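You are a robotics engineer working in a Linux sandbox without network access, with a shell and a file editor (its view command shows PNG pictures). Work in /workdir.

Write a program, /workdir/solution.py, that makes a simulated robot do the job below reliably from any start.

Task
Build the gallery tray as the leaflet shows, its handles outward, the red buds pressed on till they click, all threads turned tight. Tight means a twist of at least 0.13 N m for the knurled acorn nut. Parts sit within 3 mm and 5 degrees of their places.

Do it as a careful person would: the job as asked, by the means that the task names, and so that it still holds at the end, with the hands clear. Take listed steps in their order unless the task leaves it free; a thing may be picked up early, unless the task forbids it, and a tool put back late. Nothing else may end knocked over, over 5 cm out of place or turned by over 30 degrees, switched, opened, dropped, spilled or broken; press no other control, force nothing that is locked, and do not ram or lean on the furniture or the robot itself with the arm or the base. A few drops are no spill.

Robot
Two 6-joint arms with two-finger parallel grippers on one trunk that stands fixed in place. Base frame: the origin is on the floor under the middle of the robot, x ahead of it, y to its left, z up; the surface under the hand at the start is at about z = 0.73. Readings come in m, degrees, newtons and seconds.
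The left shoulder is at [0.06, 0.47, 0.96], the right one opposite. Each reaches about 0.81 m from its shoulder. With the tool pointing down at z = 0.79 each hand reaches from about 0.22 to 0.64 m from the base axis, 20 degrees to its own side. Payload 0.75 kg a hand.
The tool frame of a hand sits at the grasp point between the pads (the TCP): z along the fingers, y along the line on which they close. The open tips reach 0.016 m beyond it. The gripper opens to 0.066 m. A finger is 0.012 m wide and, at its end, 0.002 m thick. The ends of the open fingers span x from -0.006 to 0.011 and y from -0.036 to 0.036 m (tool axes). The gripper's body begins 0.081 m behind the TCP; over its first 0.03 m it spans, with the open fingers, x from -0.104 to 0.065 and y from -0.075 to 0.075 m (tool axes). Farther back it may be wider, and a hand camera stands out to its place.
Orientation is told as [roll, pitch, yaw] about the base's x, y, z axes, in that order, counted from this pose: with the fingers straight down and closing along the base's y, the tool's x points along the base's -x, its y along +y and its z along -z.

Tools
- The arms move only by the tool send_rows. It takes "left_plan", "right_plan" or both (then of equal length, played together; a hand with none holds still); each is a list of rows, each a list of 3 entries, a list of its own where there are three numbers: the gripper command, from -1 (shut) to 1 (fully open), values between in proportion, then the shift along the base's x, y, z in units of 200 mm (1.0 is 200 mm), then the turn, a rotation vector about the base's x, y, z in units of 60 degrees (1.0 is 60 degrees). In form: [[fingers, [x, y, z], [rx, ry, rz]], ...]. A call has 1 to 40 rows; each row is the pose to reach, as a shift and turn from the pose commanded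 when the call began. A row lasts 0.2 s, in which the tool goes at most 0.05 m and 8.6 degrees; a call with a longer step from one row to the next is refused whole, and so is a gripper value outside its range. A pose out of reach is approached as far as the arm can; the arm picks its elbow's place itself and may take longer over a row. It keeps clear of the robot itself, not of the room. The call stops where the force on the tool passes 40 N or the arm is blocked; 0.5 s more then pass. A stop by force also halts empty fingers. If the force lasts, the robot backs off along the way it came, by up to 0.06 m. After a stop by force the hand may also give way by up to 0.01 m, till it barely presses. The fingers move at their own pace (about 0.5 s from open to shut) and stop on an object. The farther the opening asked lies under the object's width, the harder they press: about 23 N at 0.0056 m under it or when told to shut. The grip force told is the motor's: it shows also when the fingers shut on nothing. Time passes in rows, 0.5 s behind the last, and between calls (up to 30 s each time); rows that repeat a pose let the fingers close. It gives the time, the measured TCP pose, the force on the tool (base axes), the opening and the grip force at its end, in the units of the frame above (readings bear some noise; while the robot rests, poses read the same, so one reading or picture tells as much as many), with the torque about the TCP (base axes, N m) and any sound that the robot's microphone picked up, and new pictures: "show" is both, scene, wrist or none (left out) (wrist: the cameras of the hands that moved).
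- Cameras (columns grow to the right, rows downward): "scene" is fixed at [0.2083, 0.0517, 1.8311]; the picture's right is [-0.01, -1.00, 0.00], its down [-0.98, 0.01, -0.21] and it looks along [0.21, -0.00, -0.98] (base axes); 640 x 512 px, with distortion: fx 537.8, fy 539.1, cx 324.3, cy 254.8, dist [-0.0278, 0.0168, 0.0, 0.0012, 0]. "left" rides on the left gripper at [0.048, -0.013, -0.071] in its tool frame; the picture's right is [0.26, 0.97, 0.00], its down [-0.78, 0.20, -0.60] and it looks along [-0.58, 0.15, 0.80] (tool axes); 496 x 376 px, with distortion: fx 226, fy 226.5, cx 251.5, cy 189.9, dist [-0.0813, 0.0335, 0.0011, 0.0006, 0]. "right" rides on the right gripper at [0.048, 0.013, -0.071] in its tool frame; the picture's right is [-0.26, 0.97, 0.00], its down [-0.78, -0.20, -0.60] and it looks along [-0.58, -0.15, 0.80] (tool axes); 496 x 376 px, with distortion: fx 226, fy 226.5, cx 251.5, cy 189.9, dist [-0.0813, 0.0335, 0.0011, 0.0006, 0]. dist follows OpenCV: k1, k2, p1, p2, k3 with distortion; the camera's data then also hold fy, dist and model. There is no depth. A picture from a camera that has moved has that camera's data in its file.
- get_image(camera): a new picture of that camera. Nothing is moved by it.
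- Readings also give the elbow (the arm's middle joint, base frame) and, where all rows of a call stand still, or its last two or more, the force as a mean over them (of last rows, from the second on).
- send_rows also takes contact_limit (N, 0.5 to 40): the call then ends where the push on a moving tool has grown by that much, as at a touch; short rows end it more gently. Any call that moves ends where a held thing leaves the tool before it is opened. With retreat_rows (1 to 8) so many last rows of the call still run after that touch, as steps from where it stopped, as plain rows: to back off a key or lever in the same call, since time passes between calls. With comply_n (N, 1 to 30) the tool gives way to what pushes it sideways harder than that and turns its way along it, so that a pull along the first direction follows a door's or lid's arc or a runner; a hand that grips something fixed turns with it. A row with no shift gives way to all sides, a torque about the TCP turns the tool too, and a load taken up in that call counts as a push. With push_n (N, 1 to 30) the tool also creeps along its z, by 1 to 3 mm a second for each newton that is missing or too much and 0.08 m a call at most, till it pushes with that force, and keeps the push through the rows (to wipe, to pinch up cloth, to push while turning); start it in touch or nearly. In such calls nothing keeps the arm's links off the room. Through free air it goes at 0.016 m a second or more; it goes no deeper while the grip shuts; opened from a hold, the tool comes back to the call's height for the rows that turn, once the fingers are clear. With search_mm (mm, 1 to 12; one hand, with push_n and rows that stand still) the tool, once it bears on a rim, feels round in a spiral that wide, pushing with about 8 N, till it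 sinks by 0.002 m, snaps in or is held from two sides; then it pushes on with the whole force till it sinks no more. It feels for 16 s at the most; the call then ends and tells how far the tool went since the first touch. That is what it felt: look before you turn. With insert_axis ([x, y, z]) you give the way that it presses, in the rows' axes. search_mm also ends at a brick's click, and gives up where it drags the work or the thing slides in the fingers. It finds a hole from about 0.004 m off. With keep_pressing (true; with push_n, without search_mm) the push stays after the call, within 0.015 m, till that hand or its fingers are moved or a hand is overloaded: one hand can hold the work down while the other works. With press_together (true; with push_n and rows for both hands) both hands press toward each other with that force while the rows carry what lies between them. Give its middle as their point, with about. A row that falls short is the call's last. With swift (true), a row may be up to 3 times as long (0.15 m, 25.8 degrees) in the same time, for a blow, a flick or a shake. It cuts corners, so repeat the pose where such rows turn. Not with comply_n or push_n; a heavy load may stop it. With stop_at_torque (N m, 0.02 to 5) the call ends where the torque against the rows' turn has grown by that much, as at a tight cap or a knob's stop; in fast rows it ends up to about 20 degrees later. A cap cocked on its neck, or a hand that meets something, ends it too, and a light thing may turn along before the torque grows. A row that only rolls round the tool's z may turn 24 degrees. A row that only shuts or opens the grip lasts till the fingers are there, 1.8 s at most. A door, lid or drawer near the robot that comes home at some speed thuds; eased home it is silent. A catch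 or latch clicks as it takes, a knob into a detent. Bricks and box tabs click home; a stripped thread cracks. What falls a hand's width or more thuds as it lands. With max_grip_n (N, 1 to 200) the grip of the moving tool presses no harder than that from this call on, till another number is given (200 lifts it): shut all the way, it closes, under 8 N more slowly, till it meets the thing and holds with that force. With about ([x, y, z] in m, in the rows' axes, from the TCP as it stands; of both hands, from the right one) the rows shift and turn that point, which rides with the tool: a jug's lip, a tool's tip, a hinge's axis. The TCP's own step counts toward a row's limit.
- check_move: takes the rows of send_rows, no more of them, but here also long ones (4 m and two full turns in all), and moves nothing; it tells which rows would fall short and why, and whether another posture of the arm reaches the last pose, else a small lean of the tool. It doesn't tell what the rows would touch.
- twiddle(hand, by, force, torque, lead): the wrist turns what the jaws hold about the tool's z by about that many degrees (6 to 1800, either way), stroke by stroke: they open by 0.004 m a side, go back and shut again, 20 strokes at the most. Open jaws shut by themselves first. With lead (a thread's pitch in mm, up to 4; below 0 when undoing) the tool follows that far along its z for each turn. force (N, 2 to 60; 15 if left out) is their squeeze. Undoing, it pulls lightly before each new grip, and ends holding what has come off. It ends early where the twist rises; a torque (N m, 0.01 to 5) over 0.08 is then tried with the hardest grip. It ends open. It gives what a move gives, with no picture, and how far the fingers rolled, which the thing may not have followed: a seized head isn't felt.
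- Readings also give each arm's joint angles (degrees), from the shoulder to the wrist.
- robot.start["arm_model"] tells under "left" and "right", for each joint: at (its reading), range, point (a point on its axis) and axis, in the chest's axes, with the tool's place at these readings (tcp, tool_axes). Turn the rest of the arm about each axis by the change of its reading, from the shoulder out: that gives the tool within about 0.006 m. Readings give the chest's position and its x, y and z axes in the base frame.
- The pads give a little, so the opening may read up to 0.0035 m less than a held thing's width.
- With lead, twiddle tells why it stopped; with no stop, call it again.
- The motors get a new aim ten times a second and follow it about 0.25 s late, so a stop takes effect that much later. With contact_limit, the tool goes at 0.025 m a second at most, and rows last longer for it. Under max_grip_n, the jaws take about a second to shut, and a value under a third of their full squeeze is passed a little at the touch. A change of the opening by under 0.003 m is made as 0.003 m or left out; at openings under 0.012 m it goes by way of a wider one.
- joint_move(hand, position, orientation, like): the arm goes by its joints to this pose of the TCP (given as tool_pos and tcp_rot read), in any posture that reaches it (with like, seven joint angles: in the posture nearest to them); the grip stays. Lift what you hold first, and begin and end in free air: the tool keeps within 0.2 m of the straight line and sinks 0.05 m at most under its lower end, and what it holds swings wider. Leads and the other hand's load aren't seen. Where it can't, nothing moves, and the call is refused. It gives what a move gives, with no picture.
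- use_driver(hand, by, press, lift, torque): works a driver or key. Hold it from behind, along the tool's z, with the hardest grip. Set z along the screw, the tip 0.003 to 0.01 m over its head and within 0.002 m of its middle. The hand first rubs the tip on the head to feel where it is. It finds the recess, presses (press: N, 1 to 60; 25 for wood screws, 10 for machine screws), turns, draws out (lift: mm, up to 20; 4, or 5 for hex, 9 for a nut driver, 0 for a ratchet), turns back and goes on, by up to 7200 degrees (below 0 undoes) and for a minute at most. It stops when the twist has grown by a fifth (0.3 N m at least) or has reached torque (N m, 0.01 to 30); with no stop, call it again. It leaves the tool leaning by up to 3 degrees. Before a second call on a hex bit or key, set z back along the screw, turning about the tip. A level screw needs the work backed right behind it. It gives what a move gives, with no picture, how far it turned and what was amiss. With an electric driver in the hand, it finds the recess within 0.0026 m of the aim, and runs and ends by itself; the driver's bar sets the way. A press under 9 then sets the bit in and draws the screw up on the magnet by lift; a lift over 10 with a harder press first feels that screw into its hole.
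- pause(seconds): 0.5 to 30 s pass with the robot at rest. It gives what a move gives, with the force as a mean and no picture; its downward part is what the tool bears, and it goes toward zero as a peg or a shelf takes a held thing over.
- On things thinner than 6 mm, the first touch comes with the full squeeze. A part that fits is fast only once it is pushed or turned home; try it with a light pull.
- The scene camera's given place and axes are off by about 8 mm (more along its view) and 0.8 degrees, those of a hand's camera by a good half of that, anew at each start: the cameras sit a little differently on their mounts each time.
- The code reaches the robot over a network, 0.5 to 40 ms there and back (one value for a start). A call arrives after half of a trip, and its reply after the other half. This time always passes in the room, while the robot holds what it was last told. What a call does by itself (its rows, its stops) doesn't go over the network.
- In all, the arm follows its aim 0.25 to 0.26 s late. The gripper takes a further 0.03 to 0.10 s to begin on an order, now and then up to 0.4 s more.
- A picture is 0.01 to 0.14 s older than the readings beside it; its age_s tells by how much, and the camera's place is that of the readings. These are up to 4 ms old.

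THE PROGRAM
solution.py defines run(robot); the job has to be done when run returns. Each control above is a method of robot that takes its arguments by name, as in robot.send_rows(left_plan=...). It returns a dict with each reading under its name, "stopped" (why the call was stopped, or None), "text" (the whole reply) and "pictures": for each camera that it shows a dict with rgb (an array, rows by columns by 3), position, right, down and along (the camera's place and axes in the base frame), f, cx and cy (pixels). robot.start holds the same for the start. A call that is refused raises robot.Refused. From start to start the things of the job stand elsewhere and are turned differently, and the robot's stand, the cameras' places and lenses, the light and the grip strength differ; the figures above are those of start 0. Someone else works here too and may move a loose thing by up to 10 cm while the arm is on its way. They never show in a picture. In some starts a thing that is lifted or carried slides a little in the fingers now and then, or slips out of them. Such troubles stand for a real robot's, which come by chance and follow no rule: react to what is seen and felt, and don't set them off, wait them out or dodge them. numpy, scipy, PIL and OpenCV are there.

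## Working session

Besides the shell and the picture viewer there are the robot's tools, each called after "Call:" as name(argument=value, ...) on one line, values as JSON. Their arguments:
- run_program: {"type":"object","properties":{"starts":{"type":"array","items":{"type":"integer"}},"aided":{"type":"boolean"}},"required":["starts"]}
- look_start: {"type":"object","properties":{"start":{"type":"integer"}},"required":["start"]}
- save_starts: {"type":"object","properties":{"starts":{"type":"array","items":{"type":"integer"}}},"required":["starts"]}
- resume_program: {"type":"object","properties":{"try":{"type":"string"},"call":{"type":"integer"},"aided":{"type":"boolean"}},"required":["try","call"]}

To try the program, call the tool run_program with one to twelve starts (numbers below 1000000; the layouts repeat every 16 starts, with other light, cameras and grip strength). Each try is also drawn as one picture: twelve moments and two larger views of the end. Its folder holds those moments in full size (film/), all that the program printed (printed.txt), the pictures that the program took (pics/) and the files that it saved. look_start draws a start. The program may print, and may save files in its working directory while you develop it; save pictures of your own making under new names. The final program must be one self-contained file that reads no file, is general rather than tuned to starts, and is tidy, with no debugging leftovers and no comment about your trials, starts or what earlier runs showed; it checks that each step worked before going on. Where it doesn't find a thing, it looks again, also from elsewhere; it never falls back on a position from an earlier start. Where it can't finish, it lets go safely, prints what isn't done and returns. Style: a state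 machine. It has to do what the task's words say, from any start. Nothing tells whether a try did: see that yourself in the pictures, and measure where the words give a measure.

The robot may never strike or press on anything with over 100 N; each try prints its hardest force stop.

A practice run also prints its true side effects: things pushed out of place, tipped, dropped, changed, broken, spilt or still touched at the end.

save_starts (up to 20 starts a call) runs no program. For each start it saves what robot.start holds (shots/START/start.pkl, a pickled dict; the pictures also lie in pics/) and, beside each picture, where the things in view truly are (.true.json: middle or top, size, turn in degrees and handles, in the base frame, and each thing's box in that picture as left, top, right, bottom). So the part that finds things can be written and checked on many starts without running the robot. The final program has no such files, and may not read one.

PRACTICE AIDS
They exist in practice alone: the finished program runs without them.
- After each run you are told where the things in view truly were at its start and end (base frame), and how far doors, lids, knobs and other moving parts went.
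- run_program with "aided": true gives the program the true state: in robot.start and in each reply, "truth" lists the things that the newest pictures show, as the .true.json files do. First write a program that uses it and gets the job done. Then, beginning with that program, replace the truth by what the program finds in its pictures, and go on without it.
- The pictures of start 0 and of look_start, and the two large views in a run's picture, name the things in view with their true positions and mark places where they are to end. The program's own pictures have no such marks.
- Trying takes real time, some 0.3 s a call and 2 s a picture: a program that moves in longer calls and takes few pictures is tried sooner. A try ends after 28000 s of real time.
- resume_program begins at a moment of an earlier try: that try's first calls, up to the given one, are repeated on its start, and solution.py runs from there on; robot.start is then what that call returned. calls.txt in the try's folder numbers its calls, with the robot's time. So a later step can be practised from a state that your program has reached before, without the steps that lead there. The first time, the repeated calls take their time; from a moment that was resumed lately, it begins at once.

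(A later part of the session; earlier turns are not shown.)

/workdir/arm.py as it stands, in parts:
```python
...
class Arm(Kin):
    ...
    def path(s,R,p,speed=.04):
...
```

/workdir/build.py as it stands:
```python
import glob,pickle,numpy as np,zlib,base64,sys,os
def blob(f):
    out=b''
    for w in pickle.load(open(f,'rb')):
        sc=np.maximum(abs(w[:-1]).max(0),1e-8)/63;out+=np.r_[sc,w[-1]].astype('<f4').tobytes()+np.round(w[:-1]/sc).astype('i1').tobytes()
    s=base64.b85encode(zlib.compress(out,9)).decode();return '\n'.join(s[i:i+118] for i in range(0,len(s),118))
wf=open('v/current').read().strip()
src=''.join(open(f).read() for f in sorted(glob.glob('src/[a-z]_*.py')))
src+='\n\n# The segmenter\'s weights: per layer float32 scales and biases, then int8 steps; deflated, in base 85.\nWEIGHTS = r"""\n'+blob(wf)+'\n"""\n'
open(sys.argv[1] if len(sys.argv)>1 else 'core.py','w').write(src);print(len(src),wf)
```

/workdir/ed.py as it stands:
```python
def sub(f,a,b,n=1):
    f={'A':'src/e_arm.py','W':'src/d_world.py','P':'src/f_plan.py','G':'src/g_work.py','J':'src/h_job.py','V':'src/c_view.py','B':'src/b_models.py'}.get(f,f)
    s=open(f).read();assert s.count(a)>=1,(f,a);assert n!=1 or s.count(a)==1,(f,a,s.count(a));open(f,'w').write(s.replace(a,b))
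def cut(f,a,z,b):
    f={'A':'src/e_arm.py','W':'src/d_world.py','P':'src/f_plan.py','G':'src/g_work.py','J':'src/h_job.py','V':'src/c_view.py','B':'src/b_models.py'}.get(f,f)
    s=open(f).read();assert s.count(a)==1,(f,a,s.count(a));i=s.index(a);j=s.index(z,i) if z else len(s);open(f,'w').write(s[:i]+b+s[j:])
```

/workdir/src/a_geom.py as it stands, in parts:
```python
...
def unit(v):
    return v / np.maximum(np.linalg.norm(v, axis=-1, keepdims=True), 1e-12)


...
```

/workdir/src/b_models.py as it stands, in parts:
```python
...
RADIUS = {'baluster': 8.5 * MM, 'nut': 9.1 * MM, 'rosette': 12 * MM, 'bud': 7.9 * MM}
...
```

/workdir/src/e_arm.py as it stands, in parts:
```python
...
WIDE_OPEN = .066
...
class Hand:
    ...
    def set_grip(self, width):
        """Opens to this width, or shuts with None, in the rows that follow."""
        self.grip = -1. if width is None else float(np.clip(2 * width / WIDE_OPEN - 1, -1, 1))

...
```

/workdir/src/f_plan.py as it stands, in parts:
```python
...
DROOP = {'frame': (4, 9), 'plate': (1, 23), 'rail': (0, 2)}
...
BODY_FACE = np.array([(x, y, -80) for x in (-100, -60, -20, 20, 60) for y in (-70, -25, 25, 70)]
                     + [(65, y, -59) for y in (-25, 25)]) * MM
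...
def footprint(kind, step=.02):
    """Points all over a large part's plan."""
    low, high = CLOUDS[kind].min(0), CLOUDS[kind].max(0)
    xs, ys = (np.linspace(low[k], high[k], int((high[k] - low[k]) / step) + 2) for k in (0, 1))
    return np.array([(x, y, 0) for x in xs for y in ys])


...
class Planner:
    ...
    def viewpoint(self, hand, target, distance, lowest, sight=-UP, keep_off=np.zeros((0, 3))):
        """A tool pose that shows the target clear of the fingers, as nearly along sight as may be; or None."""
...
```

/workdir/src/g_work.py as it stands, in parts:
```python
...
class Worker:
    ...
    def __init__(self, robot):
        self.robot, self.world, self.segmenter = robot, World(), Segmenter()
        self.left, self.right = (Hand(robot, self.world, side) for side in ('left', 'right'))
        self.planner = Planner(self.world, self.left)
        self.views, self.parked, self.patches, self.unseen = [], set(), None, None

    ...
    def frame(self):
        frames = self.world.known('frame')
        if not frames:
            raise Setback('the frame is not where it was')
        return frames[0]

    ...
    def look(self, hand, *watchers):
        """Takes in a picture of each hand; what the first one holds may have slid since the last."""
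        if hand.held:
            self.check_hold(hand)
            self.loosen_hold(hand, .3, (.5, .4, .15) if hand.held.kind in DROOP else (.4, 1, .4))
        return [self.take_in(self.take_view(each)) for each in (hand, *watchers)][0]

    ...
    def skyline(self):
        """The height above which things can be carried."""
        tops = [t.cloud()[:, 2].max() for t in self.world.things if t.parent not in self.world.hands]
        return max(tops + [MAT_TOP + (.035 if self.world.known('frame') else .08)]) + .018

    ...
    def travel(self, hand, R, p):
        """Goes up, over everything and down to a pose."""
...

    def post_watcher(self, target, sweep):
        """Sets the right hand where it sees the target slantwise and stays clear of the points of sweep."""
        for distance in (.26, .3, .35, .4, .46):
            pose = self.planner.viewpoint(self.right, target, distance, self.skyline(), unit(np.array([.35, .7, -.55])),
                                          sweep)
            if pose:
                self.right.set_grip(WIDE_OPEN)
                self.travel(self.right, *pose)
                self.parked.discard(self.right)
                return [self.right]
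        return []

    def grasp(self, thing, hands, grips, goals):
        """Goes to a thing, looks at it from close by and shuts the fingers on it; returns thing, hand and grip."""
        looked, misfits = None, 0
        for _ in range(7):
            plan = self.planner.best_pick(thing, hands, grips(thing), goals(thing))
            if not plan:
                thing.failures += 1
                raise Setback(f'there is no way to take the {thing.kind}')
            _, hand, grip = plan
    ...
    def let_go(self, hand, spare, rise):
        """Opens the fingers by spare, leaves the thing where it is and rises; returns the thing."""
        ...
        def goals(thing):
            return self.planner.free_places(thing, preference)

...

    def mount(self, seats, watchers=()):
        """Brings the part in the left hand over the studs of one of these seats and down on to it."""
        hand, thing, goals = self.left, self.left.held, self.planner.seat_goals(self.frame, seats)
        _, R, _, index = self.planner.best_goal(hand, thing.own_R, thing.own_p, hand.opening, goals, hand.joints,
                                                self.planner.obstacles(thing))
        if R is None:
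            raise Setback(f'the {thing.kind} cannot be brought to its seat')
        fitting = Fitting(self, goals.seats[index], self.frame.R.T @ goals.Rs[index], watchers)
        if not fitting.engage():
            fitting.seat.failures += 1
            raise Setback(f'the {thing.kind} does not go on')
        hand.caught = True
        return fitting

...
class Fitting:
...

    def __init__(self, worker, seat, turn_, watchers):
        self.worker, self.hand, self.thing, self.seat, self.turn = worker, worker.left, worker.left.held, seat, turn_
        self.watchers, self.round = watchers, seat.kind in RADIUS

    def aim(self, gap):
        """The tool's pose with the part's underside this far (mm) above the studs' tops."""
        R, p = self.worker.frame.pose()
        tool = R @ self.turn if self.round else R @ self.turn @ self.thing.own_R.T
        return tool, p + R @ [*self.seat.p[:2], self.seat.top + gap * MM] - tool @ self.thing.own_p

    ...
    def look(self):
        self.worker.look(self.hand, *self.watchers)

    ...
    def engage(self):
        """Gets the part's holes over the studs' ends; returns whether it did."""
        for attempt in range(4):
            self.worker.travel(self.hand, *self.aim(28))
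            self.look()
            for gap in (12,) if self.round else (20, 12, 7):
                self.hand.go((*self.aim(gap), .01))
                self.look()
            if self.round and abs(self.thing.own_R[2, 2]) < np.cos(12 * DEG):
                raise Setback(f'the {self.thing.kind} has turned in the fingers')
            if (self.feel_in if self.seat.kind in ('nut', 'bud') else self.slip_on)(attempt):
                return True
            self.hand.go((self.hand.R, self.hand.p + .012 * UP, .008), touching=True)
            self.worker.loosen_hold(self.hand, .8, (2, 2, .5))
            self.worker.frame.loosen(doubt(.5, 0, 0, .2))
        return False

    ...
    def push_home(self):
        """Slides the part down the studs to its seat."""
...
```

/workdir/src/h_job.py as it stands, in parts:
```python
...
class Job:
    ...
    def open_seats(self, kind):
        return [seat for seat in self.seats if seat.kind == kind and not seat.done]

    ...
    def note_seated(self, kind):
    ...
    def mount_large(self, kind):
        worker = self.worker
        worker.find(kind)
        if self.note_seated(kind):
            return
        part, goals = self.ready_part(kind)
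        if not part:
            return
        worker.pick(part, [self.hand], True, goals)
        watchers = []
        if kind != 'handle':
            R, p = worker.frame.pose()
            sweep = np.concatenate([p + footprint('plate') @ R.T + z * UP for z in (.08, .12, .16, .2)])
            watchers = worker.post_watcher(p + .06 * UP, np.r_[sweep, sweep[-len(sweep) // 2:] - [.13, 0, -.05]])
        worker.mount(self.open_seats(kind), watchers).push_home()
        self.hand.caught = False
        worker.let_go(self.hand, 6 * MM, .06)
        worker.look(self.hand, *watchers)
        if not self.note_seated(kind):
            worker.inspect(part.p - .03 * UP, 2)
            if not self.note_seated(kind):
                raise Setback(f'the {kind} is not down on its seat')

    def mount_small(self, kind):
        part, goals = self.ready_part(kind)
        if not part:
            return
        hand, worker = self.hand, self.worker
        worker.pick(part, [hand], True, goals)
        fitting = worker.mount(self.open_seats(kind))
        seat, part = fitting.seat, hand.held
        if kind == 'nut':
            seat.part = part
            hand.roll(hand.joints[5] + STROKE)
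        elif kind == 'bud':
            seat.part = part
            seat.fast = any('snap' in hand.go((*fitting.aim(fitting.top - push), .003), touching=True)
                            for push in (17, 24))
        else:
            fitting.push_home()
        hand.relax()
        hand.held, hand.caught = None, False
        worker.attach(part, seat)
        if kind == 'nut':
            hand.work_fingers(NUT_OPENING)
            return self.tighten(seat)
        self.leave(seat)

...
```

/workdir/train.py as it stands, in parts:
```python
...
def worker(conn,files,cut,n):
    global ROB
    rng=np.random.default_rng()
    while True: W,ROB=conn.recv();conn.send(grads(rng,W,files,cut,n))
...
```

```bash
cd /workdir && cat dev.py && cat mock.py && cat mall.sh tt trc ed.py
```

```text
"""development harness around core.Job: trace, snapshots for labelling, checkpoints"""
import os,sys,pickle,time,traceback,json,io,copy
os.environ['OMP_NUM_THREADS']=os.environ['OPENBLAS_NUM_THREADS']='1'
sys.path.insert(0,'/workdir')
import numpy as np,cv2,core
from core import *
np.set_printoptions(linewidth=200,suppress=True,precision=1)
NAME={'frame':'frame','plate':'plate','rail':'rail','handle':'handle','baluster':'balu','nut':'knur','rosette':'rose','bud':'enam'}
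class Halt(BaseException): pass
class Proxy:
    def __init__(s,robot,cfg): s.r,s.start,s.Refused,s.n,s.t,s.truth,s.cfg,s.depth=robot,robot.start,robot.Refused,0,robot.start.get('t',0),[],cfg,0;s.f=open('trace.txt','w',buffering=1);s.t0=s.t;s.rows=[]
    def log(s,*a): print(f'{s.n:4d} {s.t:6.1f}','  '*s.depth+' '.join(str(x) for x in a),file=s.f)
    def send_rows(s,**k):
        if s.t-s.t0>s.cfg.get('seconds',1e9): raise Halt('time')
        s.n+=1;r=s.r.send_rows(**k);s.t=r['t'];h='left' if 'left_plan' in k else 'right';s.last=r
        s.rows.append((s.n,k,{a:b for a,b in r.items() if a not in('pictures','truth','text')}))
        if r['stopped'] or 'heard' in r['text']: s.log('!!',r['stopped'],[l for l in r['text'].split('\n') if 'heard' in l])
        return r
    def joint_move(s,**k):
        s.n+=1;r=s.r.joint_move(**k);s.t=r['t'];s.last=r;s.log('joint_move',k['hand'],r['stopped'],r[k['hand']+'_tool_pos'],r[k['hand']+'_tcp_rot']);s.rows.append((s.n,k,{a:b for a,b in r.items() if a not in('pictures','truth','text')}));return r
    def get_image(s,**k):
        s.n+=1;r=s.r.get_image(**k);s.truth=r.get('truth',[]);s.pic=r['pictures'][k['camera']];return r
def versus(t,truth):
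    c=t.p+t.R@((CLOUDS[t.kind].min(0)+CLOUDS[t.kind].max(0))/2);L=[u for u in truth if NAME.get(t.kind,'?') in u['name']]
    if L:
        u=min(L,key=lambda u:norm(u['centre']-c));d=(c-u['centre'])*1e3
        if norm(d)<40: return f"{t.kind}{np.round(d,1)}t{tilt_of(t.R)/DEG:.0f}/{u['tilt']:.0f}"
    return f'{t.kind}?{np.round(c*1e3)}t{tilt_of(t.R)/DEG:.0f}'
def short(a):
    if isinstance(a,Thing): return f'{a.kind}@{np.round(a.p*1e3).astype(int)}'
    if isinstance(a,Hand): return a.side
    if isinstance(a,Seat): return f'seat-{a.kind}{np.round(a.p[:2]*1e3).astype(int)}'
    if isinstance(a,(list,tuple)): return '['+','.join(filter(None,map(short,a)))+']'
    if isinstance(a,np.ndarray): return str(np.round(a*1e3,1)) if a.shape==(3,) else ''
    if isinstance(a,float): return '%.4g'%a
    return str(a) if isinstance(a,(int,str,bool,np.bool_)) else ''
PX=None
def wrap(cls,name,after=None):
    f=getattr(cls,name,None)
    if f is None or hasattr(f,'orig'): return
    def g(self,*a,**k):
        if not after: PX.log(name,short(a))
        PX.depth+=not after
        try: r=f(self,*a,**k)
        except Setback as e:
            if not getattr(e,'told',0): PX.log('SETBACK',e);e.told=1;checkpoint(JOB,'s')
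            raise
        finally: PX.depth-=not after
        if after: after(self,a,k,r)
        elif isinstance(r,(bool,np.bool_)): PX.log(name,'->',r)
        return r
    g.orig=f;setattr(cls,name,g)
def after_go(h,a,k,r):
    R,p=a[-1][:2];F=np.array(PX.last[h.side+'_force'])
    PX.log('go',h.side[0],len(a),short(p),'miss',short(h.p-p),np.round(turn_of(h.R@R.T)/DEG,1),'T'*k.get('touching',0),'op%.1f'%(h.opening*1e3),'Fz%.0f'%F[2],'q',np.round(h.joints/DEG).astype(int))
def after_view(w,a,k,v):
    v.n,v.truth=PX.n,PX.truth
    if PX.cfg.get('snap',1): os.makedirs('snap',exist_ok=True);cv2.imwrite(f'snap/{v.n:04d}.png',PX.pic['rgb'][...,::-1])
def after_in(w,a,k,fits):
    v=a[0];W=w.world;Ts=[W.mat]+W.known()+v.hand.fingers
    key=[t for t in fits if t.parent is v.hand and t.kind in COUNT or t.kind in('frame','plate','rail')]
    PX.log('look',v.hand.side[0],v.n,' '.join(f'{t.kind[:4]}{"*"*(t.parent is v.hand)}:{f.share:.2f}/{f.size:.0f}'+('' if f.taken else 'X')+(f'/s{f.strain:.0f}' if f.strain>15 else '') for t,f in fits.items() if t in key or not f.taken and f.size>15),'|',' '.join(versus(t,v.truth) for t in key if t.parent in W.hands or t.kind=='frame') if v.truth else '')
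    if PX.cfg.get('snap',1):
        d=dict(n=v.n,side=v.hand.side,focal=v.focal,centre=v.centre,lens=v.lens,R=v.R,eye=v.eye,opening=v.opening,joints=v.joints,he=(v.hand.camera.own_R,v.hand.camera.own_p),state=JOB.state,truth=v.truth,errors=v.hand.errors.copy())
        with W.looking_back():
            W.enter(v);d['R'],d['eye']=v.R,v.eye
            d['things']=[dict(id=id(t),kind=t.kind,R=t.R,p=t.p,parent=None if not t.parent else getattr(t.parent,'side','frame'),fit=(fits[t].share,fits[t].size,fits[t].taken,fits[t].present) if t in fits else None) for t in Ts]
        pickle.dump(d,open(f'snap/{v.n:04d}.pkl','wb'))
def checkpoint(job,pre=''):
    w=job.worker;keep=w.robot,w.segmenter,w.views;w.robot=w.segmenter=w.left.robot=w.right.robot=None;w.views=[]
    os.makedirs('ck',exist_ok=True);pickle.dump((job,PX.r.dump() if type(PX.r).__name__=='Mock' else None),open(f'ck/{pre}{PX.n:04d}.pkl','wb'))
    w.robot,w.segmenter,w.views=keep;w.left.robot=w.right.robot=w.robot
def run(robot,cfg=None):
    global PX,JOB
    cfg=cfg or json.load(open('/workdir/cfg.json'));PX=Proxy(robot,cfg);t0=time.time();c0=time.process_time()
    for n in 'survey search find post_watcher grasp pick let_go put_down transfer drag inspect mount attach free_hands lower'.split()+cfg.get('wrap',[]): wrap(Worker,n)
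    for n in 'engage slip_on feel_in push_home'.split(): wrap(Fitting,n)
    for n in 'tighten press_on_top leave'.split(): wrap(Job,n)
    wrap(Hand,'go',after_go);wrap(Worker,'take_view',after_view);wrap(Worker,'take_in',after_in)
    wrap(Hand,'work_fingers',lambda h,a,k,r:PX.log('fingers',short(a),'-> %.1f'%(h.opening*1e3)))
    def landing(h,a,k,r):
        P=h.p+a[0]@h.R.T;J=h.levers(P)[:,:,1];m=P+J*((a[1]-P)[:,2].mean()/J[:,2].mean())-a[1];PX.log('line_up','%.1f'%(np.linalg.norm(m[:,:2],axis=1).max()*1e3),short(m.mean(0)),'h%.1f'%((P-a[1])[:,2].min()*1e3));h.lined=a[:2]
    def sunk(h,a,k,r):
        o,t=getattr(h,'lined',None) or (np.zeros((1,3)),h.p[None]);h.lined=None;PX.log('sink','%.1f'%(a[0]*1e3),'miss %.1f'%((h.p[2]-a[0])*1e3),'off',short((h.p+o@h.R.T-t).mean(0)),'op%.1f'%(h.opening*1e3),'Fz%.0f'%PX.last[h.side+'_force'][2])
    wrap(Hand,'line_up',landing);wrap(Hand,'sink',sunk)
    wrap(Hand,'wiggle',lambda h,a,k,r:PX.log('wiggle','miss',short(h.p-a[1])))
    wrap(Hand,'roll',lambda h,a,k,r:PX.log('roll %.0f'%(a[0]/DEG),'q6 %.0f twist %.3f op %.1f'%(h.joints[5]/DEG,h.twist,h.opening*1e3),short(h.p)))
    wrap(World,'forget',lambda w,a,k,r:PX.log('forget',short(a)));wrap(World,'add',lambda w,a,k,r:PX.log('add',short(r),'t%.0f'%(tilt_of(r.R)/DEG)))
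    if cfg.get('resume'):
        JOB=pickle.load(open(cfg['resume'],'rb'))[0];w=JOB.worker;w.robot=w.left.robot=w.right.robot=PX;w.segmenter=core.Segmenter();PX.n=int(cfg['resume'][-8:-4])
        if cfg.get('patch'): exec(cfg['patch'],dict(globals(),job=JOB))
    else: JOB=Job(PX)
    job=JOB;step=Job.step;S=[];rec=Job.recover;nset=[0]
    def mystep(self):
        if self.state in cfg.get('until',[]): raise Halt('until')
        if nset[0]>=cfg.get('setbacks',99): raise Halt('setbacks')
        checkpoint(self);PX.log('=====',self.state);S.append(f'{self.state[:4]}@{PX.n}');step(self)
    def myrec(self): nset[0]+=1;print(f'  (call {PX.n})');rec(self)
    Job.step,Job.recover=mystep,myrec
    try: job.run()
    except Halt as e: print('HALT',e);checkpoint(job)
    except Exception: traceback.print_exc(file=sys.stdout);PX.log(traceback.format_exc())
    finally: Job.step,Job.recover=step,rec
    pickle.dump(PX.rows,open('rows.pkl','wb'))
    if cfg.get('steps',1): print(' '.join(S))
    print(f'state {job.state} calls {PX.n} sim {PX.t:.0f}s real {time.time()-t0:.0f}s cpu {time.process_time()-c0:.0f}s setbacks {nset[0]}')
    return job
"""kinematic stand-in for the simulator"""
import dev,core,sys,os,pickle,types
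from dev import *
from scipy.spatial import cKDTree
MOUNT={s:(camera_pose(dict(right=[.26*g,.97,0],down=[-.78,.2*g,-.6],along=[-.58,.15*g,.8],position=[0,0,0]))[0],np.array([.048,-.013*g,-.071])) for s,g in(('left',1),('right',-1))}
class Seg:
    def __call__(s,rgb):
        L=rgb[...,0];o=np.zeros((188,248,23),'f4')
        for c in np.unique(L): o[...,c]=9*cv2.GaussianBlur(cv2.resize((L==c).astype('f4'),(248,188),interpolation=cv2.INTER_AREA),(0,0),.4)
        return o-np.arange(23,dtype='f4')*1e-4
core.Segmenter=Seg
class Obj:
    def __init__(s,kind,R,p): s.kind,s.R,s.p,s.by,s.on,s.turned,s.snap=kind,R,p,None,None,0,False
    def cloud(s): return CLOUDS[s.kind]@s.R.T+s.p
class Arm:
    chain,inverse=Hand.chain,Hand.inverse
class Mock:
    Refused=type('Refused',(Exception,),{})
    def __init__(s,n,seed=0):
        s.rng=np.random.default_rng(seed);O=pickle.load(open('/workdir/v/off.pkl','rb'));s.T=[Obj(*x) for x in pickle.load(open('/workdir/v/lay.pkl','rb'))[n]];s.A={};s.t=0;s.told=set();s.heard='';s.weak=(n+seed)%3/2
        for h,g in(('left',-1),('right',1)):
            a=s.A[h]=Arm();a.side,a.sign,a.shoulder=h,g,np.array([.06,-g*.47,.96]);a.off,a.he=O[16+(n+seed)%16,h];a.cmd=DOWN,np.array([.35,-g*.16,1.]);a.q=a.inverse(*a.cmd);a.op=.066;a.held=None;a.tw=0
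        s.start=dict(s.reply(),pictures={h:s.picture(h) for h in s.A})
    def dump(s): return s.T,s.A,s.t
    def true(s,a): R,p=a.chain(a.q+a.off[:6])[:2];return R,p+a.off[6:]
    def reply(s,stop=None):
        r=dict(t=s.t,stopped=stop,text=s.heard);s.heard=''
        for h,a in s.A.items():
            R,p=a.chain(a.q)[:2];r.update({h+'_tool_pos':p.round(4),h+'_tcp_rot':Rotation.from_matrix(R@DOWN).as_euler('xyz',degrees=True).round(1),h+'_force':[0,0,0],h+'_wrist_torque':-R[:,2]*a.tw,h+'_opening':a.op,h+'_joint angles':np.insert(a.q/DEG,2,0).round(1)})
        return r
    def picture(s,h):
        a=s.A[h];R,p=a.chain(a.q)[:2];Rc,pc=R@MOUNT[h][0],p+R@MOUNT[h][1];pic=dict(position=pc,right=Rc[:,0],down=Rc[:,1],along=Rc[:,2],f=226.,fy=226.5,cx=251.5,cy=189.9,dist=np.array([-.0813,.0335,.0011,.0006,0]))
        if not hasattr(s,'rays'):
            v=types.SimpleNamespace(focal=[226,226.5],centre=[251.5,189.9],lens=pic['dist'],R=np.eye(3));y,x=np.mgrid[:376,:496];s.rays=View.rays(v,np.c_[x.ravel(),y.ravel()])
        R,p=s.true(a);M=[(o.kind,o.R,o.p) for o in s.T]+[('finger+',R,p+R[:,1]*a.op/2),('finger-',R,p-R[:,1]*a.op/2)]
        L=cast(M,p+R@a.he[1],s.rays@(R@a.he[0]).T)[1].reshape(376,496).astype('u1');return dict(pic,rgb=np.dstack([L,L*11,L*50]))
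    def get_image(s,camera):
        s.t+=.3;return dict(pictures={camera:s.picture(camera)},truth=[dict(name=NAME[o.kind],centre=o.p+o.R@((CLOUDS[o.kind].min(0)+CLOUDS[o.kind].max(0))/2),tilt=tilt_of(o.R)/DEG) for o in s.T[1:]])
    def joint_move(s,hand,position,orientation,like):
        a=s.A[hand];a.cmd=Rotation.from_euler('xyz',orientation,degrees=True).as_matrix()@DOWN,np.array(position);a.q=a.inverse(*a.cmd);return s.reply()
    def get(s,k): return next(o for o in s.T if o.kind==k)
    def say(s,key,*a):
        if key not in s.told: s.told.add(key);dev.PX.log('MOCK',*a);print('  MOCK',dev.PX.n,*a)
    def floor(s,p): m=s.T[0];return np.where((abs((p-m.p)@m.R)[...,:2]<BOARD).all(-1),.74,.73)
    def stack(s,k):
        return 22+sum({'plate':2.2,'baluster':29.9,'rail':8,'handle':8,'rosette':8}.get(o.kind,0) for o in s.T if o.on is not None and k in o.on and not o.by)
    def studs(s,o):
        F=s.get('frame');H={'plate':STUDS,'rail':STUDS,'handle':[(0,45),(0,-45)]}.get(o.kind,[(0,0)]);H=np.c_[H,np.zeros(len(H))]*MM
        if o.kind in('baluster','rosette') and o.R[2,2]<0: H[:,2]=HEIGHT[o.kind]
        h=(H@o.R.T+o.p-F.p)@F.R/MM;d=np.linalg.norm(h[:,None,:2]-np.array(STUDS),axis=2);return d.argmin(1),d.min(1),h[:,2]
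    def block(s,a):
        """how far the held thing must be raised"""
        o=a.held
        if o.kind!='frame':
            k,d,z=s.studs(o);top=np.where(k<4,78,75.6)
            if o.on is None and d.max()<(8 if o.kind in RADIUS else 12):
                if (z>top-.1).all(): return 0
                if d.max()>1.1: return (top-z).max()*MM
                o.on=set(k);dev.PX.log('MOCK on',d.round(2))
            if o.on is not None:
                if (z>top+1).all(): o.on=None;return 0
                low=max(s.stack(j) for j in k)
                if o.kind=='nut': low=76-min(o.turned/360,6)
                if o.kind=='bud' and not o.snap:
                    if z[0]<top[0]-14: o.snap=True;s.heard='heard: snap'
                    else: low=top[0]-3
                return max((low-z).max(),0)*MM
        c=o.cloud();return max((s.floor(c)-c[:,2]).max()-.0005,0)
    def carry(s,a):
        o=a.held;R,p=s.true(a);old=o.R,o.p;o.R,o.p=R@o.own[0],p+R@o.own[1]
        if o.kind in DROOP and o.droop<(full:=np.interp(s.weak,[0,1],DROOP[o.kind])*DEG):
            pad=p+R@TIP;want=np.clip((pad[2]-o.z0)/.15,0,full)
            if want>o.droop: S=turn(unit(np.cross(UP,o.p-pad))*(want-o.droop));o.droop=want;o.R,o.p=S@o.R,pad+S@(o.p-pad);o.own=R.T@o.R,(o.p-p)@R
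            if o.kind=='plate': a.op=.0023+o.droop/DEG/5.6e3
    def fingers(s,a,g):
        want=(g+1)/2*.066;R,p=s.true(a)
        if a.held and want>a.op:
            o=a.held;a.held=o.by=None;F=s.get('frame')
            if o.on is not None:
                k,d,z=s.studs(o);on=o.on;o.on=None;low=max(s.stack(j) for j in k);o.on=on
                if o.kind in('nut','bud'): low=z[0]
                if z.min()-low>6: s.say((id(o),'fall'),o.kind,'slides down',z.min()-low)
                if o.kind in RADIUS: o.R,o.p=F.R,F.p+F.R@[*STUDS[k[0]],low]*MM
                else: o.R=F.R if F.R[:,0]@o.R[:,0]>0 else F.R@rot_z(np.pi);o.p=F.p+F.R@[*np.mean([STUDS[j] for j in k],0),low]*MM
            elif not o.pinned:
                c=o.cloud();gap=(c[:,2]-s.floor(c)).min();mid=o.p+o.R[:,2]*HEIGHT.get(o.kind,0)/2;t=tilt_of(o.R)/DEG
                if gap>.006: s.say((id(o),'drop',dev.PX.n),o.kind,'DROPPED',gap)
                if o.kind in RADIUS and 35<t<145: z=unit(o.R[:,2]*[1,1,0]);o.R=swing(o.R[:,2],z)@o.R;o.p=np.r_[mid[:2],s.floor(mid)+RADIUS[o.kind]]-z*HEIGHT[o.kind]/2
                elif o.kind in RADIUS: o.R,o.p=np.eye(3),np.r_[mid[:2],s.floor(mid)]
                else: o.R=rot_z(heading(o.R[:,0]));o.p=np.r_[o.p[:2],s.floor(o.p)]
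        if not a.held and want<a.op:
            for o in s.T[1:][::-1]:
                c=(o.cloud()-p)@R
                if o.kind=='plate': c=c[CLOUDS['plate'][:,2]>.003]
                c=c[(abs(c[:,0]-.004)<.008)&(abs(c[:,2]-.003)<.013)&(abs(c[:,1])<a.op/2)]
                if len(c) and np.ptp(c[:,1])>max(want,.0015):
                    a.held,o.by,a.op=o,a.side,np.ptp(c[:,1])-.0003*(o.kind!='plate');o.pinned=o.on is not None;o.droop,o.z0=0,(p+R@TIP)[2]
                    if not o.pinned: o.p=o.p-R[:,1]*(c[:,1].min()+c[:,1].max())/2
                    o.own=R.T@o.R,(o.p-p)@R;return
        if not a.held: a.op=want
    def send_rows(s,stop_at_torque=None,**k):
        (h,rows),=k.items();a=s.A[h[:-5]];R0,p0=a.cmd;stop=None
        if not 1<=len(rows)<=40: raise s.Refused('rows')
        P=[a.cmd]+[(turn(np.array(r[2])*60*DEG)@R0,p0+np.array(r[1])*.2) for r in rows]
        for (Ra,pa),(Rb,pb) in zip(P,P[1:]):
            w=turn_of(Ra.T@Rb)
            if norm(pa-pb)>.05 or norm(w)>(24 if norm(w[:2])<1e-3 and norm(pa-pb)<1e-5 else 8.6)*DEG: raise s.Refused(f'step {norm(pa-pb)} {w/DEG}')
        for r,(R,p) in zip(rows,P[1:]):
            s.t+=.2;a.cmd=R,p;s.fingers(a,r[0]);q=a.inverse(R,p);q[5]+=2*np.pi*np.round((a.q[5]-q[5])/2/np.pi)
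            if np.isnan(q).any() or (q<LOWEST-11*DEG).any() or (q>HIGHEST+2.5*DEG).any(): s.say(('lim',dev.PX.n),'joint limit',q/DEG)
            if abs(q-a.q).max()>30*DEG: s.say(('jump',dev.PX.n),'joint jump',(q-a.q)/DEG,a.q/DEG)
            a.sag=np.array([0,.15,-.1,0,.1,0])*DEG;sag,play=Hand.slackness(a,q);play*=.92;q=q+sag;old=s.true(a);q6=a.q[5];a.q=np.clip(a.q,q-play,q+play);o=a.held;a.tw=.1*np.sign(q6-a.q[5])
            if o and o.kind=='nut' and o.on is not None:
                o.turned+=(q6-a.q[5])/DEG;a.tw+=np.clip((o.turned-2160)*.009,0,.27)
                if o.pinned: F=s.get('frame');o.p=o.p+UP*((76-min(o.turned/360,6))*MM+F.p[2]-o.p[2])
                if stop_at_torque and a.tw>.1+stop_at_torque: stop='torque';a.cmd=a.chain(a.q)[:2];break
            if o and o.pinned and o.kind=='plate':
                R1,p1=s.true(a);S=rot_z(turn_of(R1@old[0].T)[2])
                for x in(o,s.get('frame')): x.R,x.p=S@x.R,(p1+S@(x.p-old[1]))*[1,1,0]+x.p[2]*UP
            elif o and not o.pinned:
                s.carry(a);up=s.block(a)
                if up>0: R1,p1=a.chain(a.q)[:2];q6=a.q[5];a.q=a.inverse(R1,p1+up*UP);a.q[5]=q6;s.carry(a)
            R1,p1=s.true(a);C=gripper_corners(a.op)@R1.T+p1
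            if (C[:,2]-s.floor(C)).min()<-.002: s.say(('floor',dev.PX.n),'hand in floor',(C[:,2]-s.floor(C)).min())
            b=s.A['left' if a.side=='right' else 'right'];R2,p2=s.true(b)
            if norm(p1-R1[:,2]*.1-p2+R2[:,2]*.1)<.2: s.say(('arms',dev.PX.n),'hands close',norm(p1-R1[:,2]*.1-p2+R2[:,2]*.1))
            for x in s.T[1:]:
                if x is o or norm(x.p-p1)>.35: continue
                c=x.cloud()[CLOUDS[x.kind][:,2]>.003*(x.kind=='plate')-1e-6];g=gripper_gap((c-p1)@R1,a.op)
                if g<-.001 and not(o and o.on is not None and x.kind=='frame' and g>(-.015 if o.kind=='plate' else -.003)): s.say(('hit',id(x),dev.PX.n),a.side,'hits',x.kind,round(g*1e3,1))
                if x.kind=='bud' and x.on is not None and not x.snap and g<-.004: x.snap=True;s.heard='heard: snap'
                if o and o.on is None and x.kind!='frame' and norm(x.p-o.p)<.3 and cKDTree(c).query(o.cloud(),distance_upper_bound=.0008)[0].min()<1: s.say(('hit2',id(x),dev.PX.n),o.kind,'touches',x.kind)
        s.t+=.5;return s.reply(stop)
if __name__=='__main__':
    cfg=json.loads(os.environ.get('CFG','{}'));cfg.setdefault('snap',0);cfg.setdefault('setbacks',6)
    for a in sys.argv[1:]:
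        n=int(a);os.makedirs(f'/workdir/mk/{n}',exist_ok=True);os.chdir(f'/workdir/mk/{n}');print('#',n,flush=True);m=Mock(n%16+16,n//32)
        if cfg.get('resume'): m.T,m.A,m.t=pickle.load(open(cfg['resume'],'rb'))[1]
        else: os.system('rm -rf ck snap')
        dev.run(m,cfg);print([o.kind for o in m.T[2:] if o.on is None or o.kind=='nut' and o.turned<2175 or o.kind=='bud' and not o.snap],flush=True)
#!/bin/bash
# mock on layouts given (default all), two at a time
L=${@:-$(seq 16 31)}; echo $L | tr ' ' '\n' | CFG='{"steps":0}' xargs -P2 -I{} sh -c 'python mock.py {} > mk/o{}.txt 2>&1'
for i in $L; do cat mk/o$i.txt | grep -v "^\[\]\|The tray is built\|(call" | cut -c1-200 | head -${N:-12}; done
#!/bin/bash
./trc runs/$1 $2 $3 ${4:-150} | grep -v " find \|free_h\|let_go\| pick \|go r\| search" | sed 's/  */ /g; s/\[ /[/g; s/ q \[.*//; s/; the commanded.*//'
#!/bin/bash
# tr dir from to [width]
awk -v a=$2 -v b=$3 '$1>=a&&$1<=b' $1/trace.txt | cut -c1-${4:-175}
def sub(f,a,b,n=1):
    f={'A':'src/e_arm.py','W':'src/d_world.py','P':'src/f_plan.py','G':'src/g_work.py','J':'src/h_job.py','V':'src/c_view.py','B':'src/b_models.py'}.get(f,f)
    s=open(f).read();assert s.count(a)>=1,(f,a);assert n!=1 or s.count(a)==1,(f,a,s.count(a));open(f,'w').write(s.replace(a,b))
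def cut(f,a,z,b):
    f={'A':'src/e_arm.py','W':'src/d_world.py','P':'src/f_plan.py','G':'src/g_work.py','J':'src/h_job.py','V':'src/c_view.py','B':'src/b_models.py'}.get(f,f)
    s=open(f).read();assert s.count(a)==1,(f,a,s.count(a));i=s.index(a);j=s.index(z,i) if z else len(s);open(f,'w').write(s[:i]+b+s[j:])
```

```bash
cd /workdir && cat > /tmp/e.py <<'E'
from ed import *
cut('G','    def post_watcher(self','    def grasp(self','''    def post_watcher(self):
        """Sets the right hand where it sees the frame slantwise, clear of the left one and of what that holds."""
        R, p = self.frame.pose()
        sweep = np.concatenate([p + footprint('plate') @ R.T + z * UP for z in (.08, .12, .16, .2)])
        sweep = np.r_[sweep, sweep[-len(sweep) // 2:] - [.13, 0, -.05], BODY_FACE @ self.left.R.T + self.left.p]
        for distance in (.26, .3, .35, .4, .46):
            pose = self.planner.viewpoint(self.right, p + .06 * UP, distance, self.skyline(),
                                          unit(np.array([.35, .7, -.55])), sweep)
            if pose:
                self.right.set_grip(WIDE_OPEN)
                self.travel(self.right, *pose)
                self.parked.discard(self.right)
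                return [self.right]
        return []

''')
sub('G','def mount(self, seats, watchers=()):','def mount(self, seats):')
sub('G','self.frame.R.T @ goals.Rs[index], watchers)','self.frame.R.T @ goals.Rs[index])')
sub('G','def __init__(self, worker, seat, turn_, watchers):','def __init__(self, worker, seat, turn_):')
sub('G','self.watchers, self.round = watchers, seat.kind in RADIUS','self.watchers, self.round = [], seat.kind in RADIUS')
sub('G','''            self.worker.travel(self.hand, *self.aim(28))
            self.look()
''','''            self.worker.travel(self.hand, *self.aim(28))
            if self.thing.kind in DROOP and not self.watchers:
                self.watchers = self.worker.post_watcher()
            self.look()
''')
cut('J','        watchers = []\n','        if not self.note_seated(kind):\n            worker.inspect','''        fitting = worker.mount(self.open_seats(kind))
        fitting.push_home()
        self.hand.caught = False
        worker.let_go(self.hand, 6 * MM, .06)
        fitting.look()
''')
E
python /tmp/e.py; python - <<'E'
import sys;sys.path.insert(0,'/workdir')
E
PYTHONPATH=/workdir python /tmp/e.py 2>&1 | tail -1; grep -n "watchers" src/*.py | head -20; python build.py; tail -2 v/w2.log
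```

```text
AssertionError: ('src/g_work.py', 'def mount(self, seats, watchers=()):')
src/g_work.py:37:    def look(self, hand, *watchers):
src/g_work.py:42:        return [self.take_in(self.take_view(each)) for each in (hand, *watchers)][0]
src/g_work.py:391:        self.watchers, self.round = [], seat.kind in RADIUS
src/g_work.py:410:        self.worker.look(self.hand, *self.watchers)
src/g_work.py:426:            if self.thing.kind in DROOP and not self.watchers:
src/g_work.py:427:                self.watchers = self.worker.post_watcher()
426522 v/w1.pkl
1661 0.3 [0.6265 0.7678]
1936 0.35 [0.6269 0.7675]
```

```bash
cd /workdir && sed -n '/def mount_large/,/def mount_small/p' src/h_job.py && grep -c "def post_watcher" src/g_work.py && echo $PYTHONPATH && ./mall.sh 17 19
```

```text
    def mount_large(self, kind):
        worker = self.worker
        worker.find(kind)
        if self.note_seated(kind):
            return
        part, goals = self.ready_part(kind)
        if not part:
            return
        worker.pick(part, [self.hand], True, goals)
        fitting = worker.mount(self.open_seats(kind))
        fitting.push_home()
        self.hand.caught = False
        worker.let_go(self.hand, 6 * MM, .06)
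        fitting.look()
        if not self.note_seated(kind):
            worker.inspect(part.p - .03 * UP, 2)
            if not self.note_seated(kind):
                raise Setback(f'the {kind} is not down on its seat')

    def mount_small(self, kind):
1
# 17
  MOCK 252 hand in floor -0.006709532600997492
  MOCK 411 left hits handle -1.5
  MOCK 412 left hits handle -1.5
  MOCK 478 left hits handle -1.8
  MOCK 479 left hits handle -1.9
  MOCK 543 left hits handle -1.8
  MOCK 544 left hits handle -1.8
  MOCK 607 left hits handle -1.4
  MOCK 608 left hits handle -1.4
  MOCK 609 left hits handle -1.3
state done calls 739 sim 1126s real 91s cpu 61s setbacks 0
# 19
  MOCK 105 left hits frame -1.8
  MOCK 143 left hits frame -1.1
  MOCK 320 hand in floor -0.006158029058212611
  MOCK 480 left hits handle -1.5
  MOCK 481 left hits handle -1.4
  MOCK 544 left hits handle -1.6
  MOCK 545 left hits handle -1.6
  MOCK 673 left hits handle -1.5
  MOCK 674 left hits handle -1.4
state done calls 790 sim 1211s real 94s cpu 65s setbacks 0
```

```bash
cd /workdir && ./trc mk/17 236 256 170; ./trc mk/17 402 413 170
```

```text
 236  304.4     go l 1 [585.  342.4 861.4] miss [ 0.3 -0.1  1.4] [-0.  -0.1  0. ]  op24.0 Fz0 q [  14   44   60   -2   77 -137]
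 237  304.4   look l 237 plat:1.00/297 fram:1.00/66 | frame[-0.2  1.7  0.2]t0/0
 237  304.4 ===== baluster
 237  304.4 ===== rail
 237  304.4 find [rail]
 237  304.4 find [rail]
 237  304.4 transfer [[rail@[ 539 -250  747]]]
 237  304.4   pick [rail@[ 539 -250  747],[left,right],False]
 237  304.4     grasp [rail@[ 539 -250  747],[left,right]]
 238  310.0       go l 1 [310. 460. 950.] miss [-0.2 -0.1  0.1] [-0. -0.  0.]  op24.0 Fz0 q [  3 -16 128  -2  68   2]
 239  313.3       go r 2 [ 541.3 -364.8  790.9] miss [-0.3 -0.2 -0.6] [-0.   0.1 -0. ]  op32.0 Fz0 q [15 36 92 -7 43 14]
 240  313.3       look r 240 rail:0.99/355 | 
 241  314.9       go r 1 [ 541.2 -364.8  770.9] miss [-0.3 -0.1 -0.5] [0.  0.1 0.1]  op32.0 Fz0 q [15 38 92 -7 41 14]
 242  315.8       line_up 0.0 [0. 0. 0.] h4.9
 243  316.9       sink 765.9 miss -0.2 off [-0.  -0.  -0.2] op32.0 Fz0
 244  317.6       fingers [] -> 20.2
 245  320.3     go r 1 [ 541.2 -365.1  815.7] miss [ 0.5 -0.   1. ] [ 0.  -0.1  0.1]  op20.2 Fz0 q [14 33 92 -5 47 13]
 246  320.3     look r 246 rail*:1.00/333 | rail[-0.3  1.6  0.4]t1/1
 246  320.3   put_down [right]
 247  322.5     go r 1 [ 541.6 -365.1  868.4] miss [ 0.1 -0.2  0.1] [-0.  -0.  -0.1]  op20.2 Fz0 q [14 28 89 -5 54 13]
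 248  327.6     go r 2 [476.3 -78.7 798.1] miss [-0.8 -0.1 -1.5] [-0.1  0.1 -0. ]  op20.2 Fz0 q [46 50 63 -9 59 47]
 249  327.6     look r 249 rail*:1.00/334 | rail[-0.4  1.6  0.6]t0/0
 250  329.6     go r 1 [476.3 -78.7 762.1] miss [-0.5 -0.1 -1. ] [-0.1  0.1 -0.1]  op20.2 Fz0 q [46 53 64 -9 55 47]
 251  331.1     go r 1 [476.3 -78.7 753.1] miss [-1.2 -0.2  5.8] [-0.   0.2 -0.1] T op20.2 Fz0 q [46 53 64 -9 55 47]
 251  331.1     let_go [right,0.01,0.035]
 252  331.1       MOCK hand in floor -0.006709532600997492
 252  331.8       fingers [0.03016] -> 30.2
 253  333.3       go r 1 [475.  -79.2 786.6] miss [0.4 0.3 1.2] [ 0.1 -0.1  0.1]  op30.2 Fz0 q [46 50 64 -9 58 46]
 254  333.3     look r 254 rail:1.00/360 | 
 254  333.3 ===== rail
 254  333.3 find [rail]
 254  333.3 find [rail]
 254  333.3 pick [rail@[473  36 740],[left],True]
 254  333.3   grasp [rail@[473  36 740],[left]]
 255  337.5     go r 2 [ 310. -380.  950.] miss [-0.2 -0.2 -0. ] [-0.  0.  0.]  op30.2 Fz0 q [ 22 -14 127  -4  66  20]
 256  342.2     go l 2 [401.5  34.5 783.7] miss [-0.7 -0.1 -0.7] [ 0.1  0.  -0.1]  op26.0 Fz0 q [ 51  49  67   4  59 -44]
 402  547.8   roll 315 q6 -157 twist 0.100 op 17.9 [470.8 231.3 828.8]
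 403  548.5   fingers [0.0245] -> 24.5
 404  551.8   roll -315 q6 157 twist -0.100 op 24.5 [470.8 231.3 828.8]
 405  552.5   fingers [] -> 17.9
 406  555.8   roll 315 q6 -157 twist 0.100 op 17.9 [470.8 231.3 828.8]
 407  556.5   fingers [0.0245] -> 24.5
 408  559.8   roll -315 q6 157 twist -0.100 op 24.5 [470.8 231.3 828.8]
 409  560.5   fingers [] -> 17.9
 410  563.6   !! torque []
 410  563.6   roll 315 q6 -135 twist 0.231 op 17.9 [470.8 231.3 828.8]
 411  563.6   MOCK left hits handle -1.5
 411  564.7   roll 8 q6 -143 twist 0.301 op 17.9 [469.4 232.1 823.6]
 412  564.7   MOCK left hits handle -1.5
 412  565.4   leave [seat-nut[-112   45]]
 412  565.4     let_go [left,0.007,0.039]
 413  566.1       fingers [0.02487] -> 24.9
```

```bash
cd /workdir && echo '{"setbacks":9,"seconds":1600,"steps":0}' > cfg.json && cat solution.py
```

```text
import sys; sys.path.insert(0,'/workdir')
from dev import run
```

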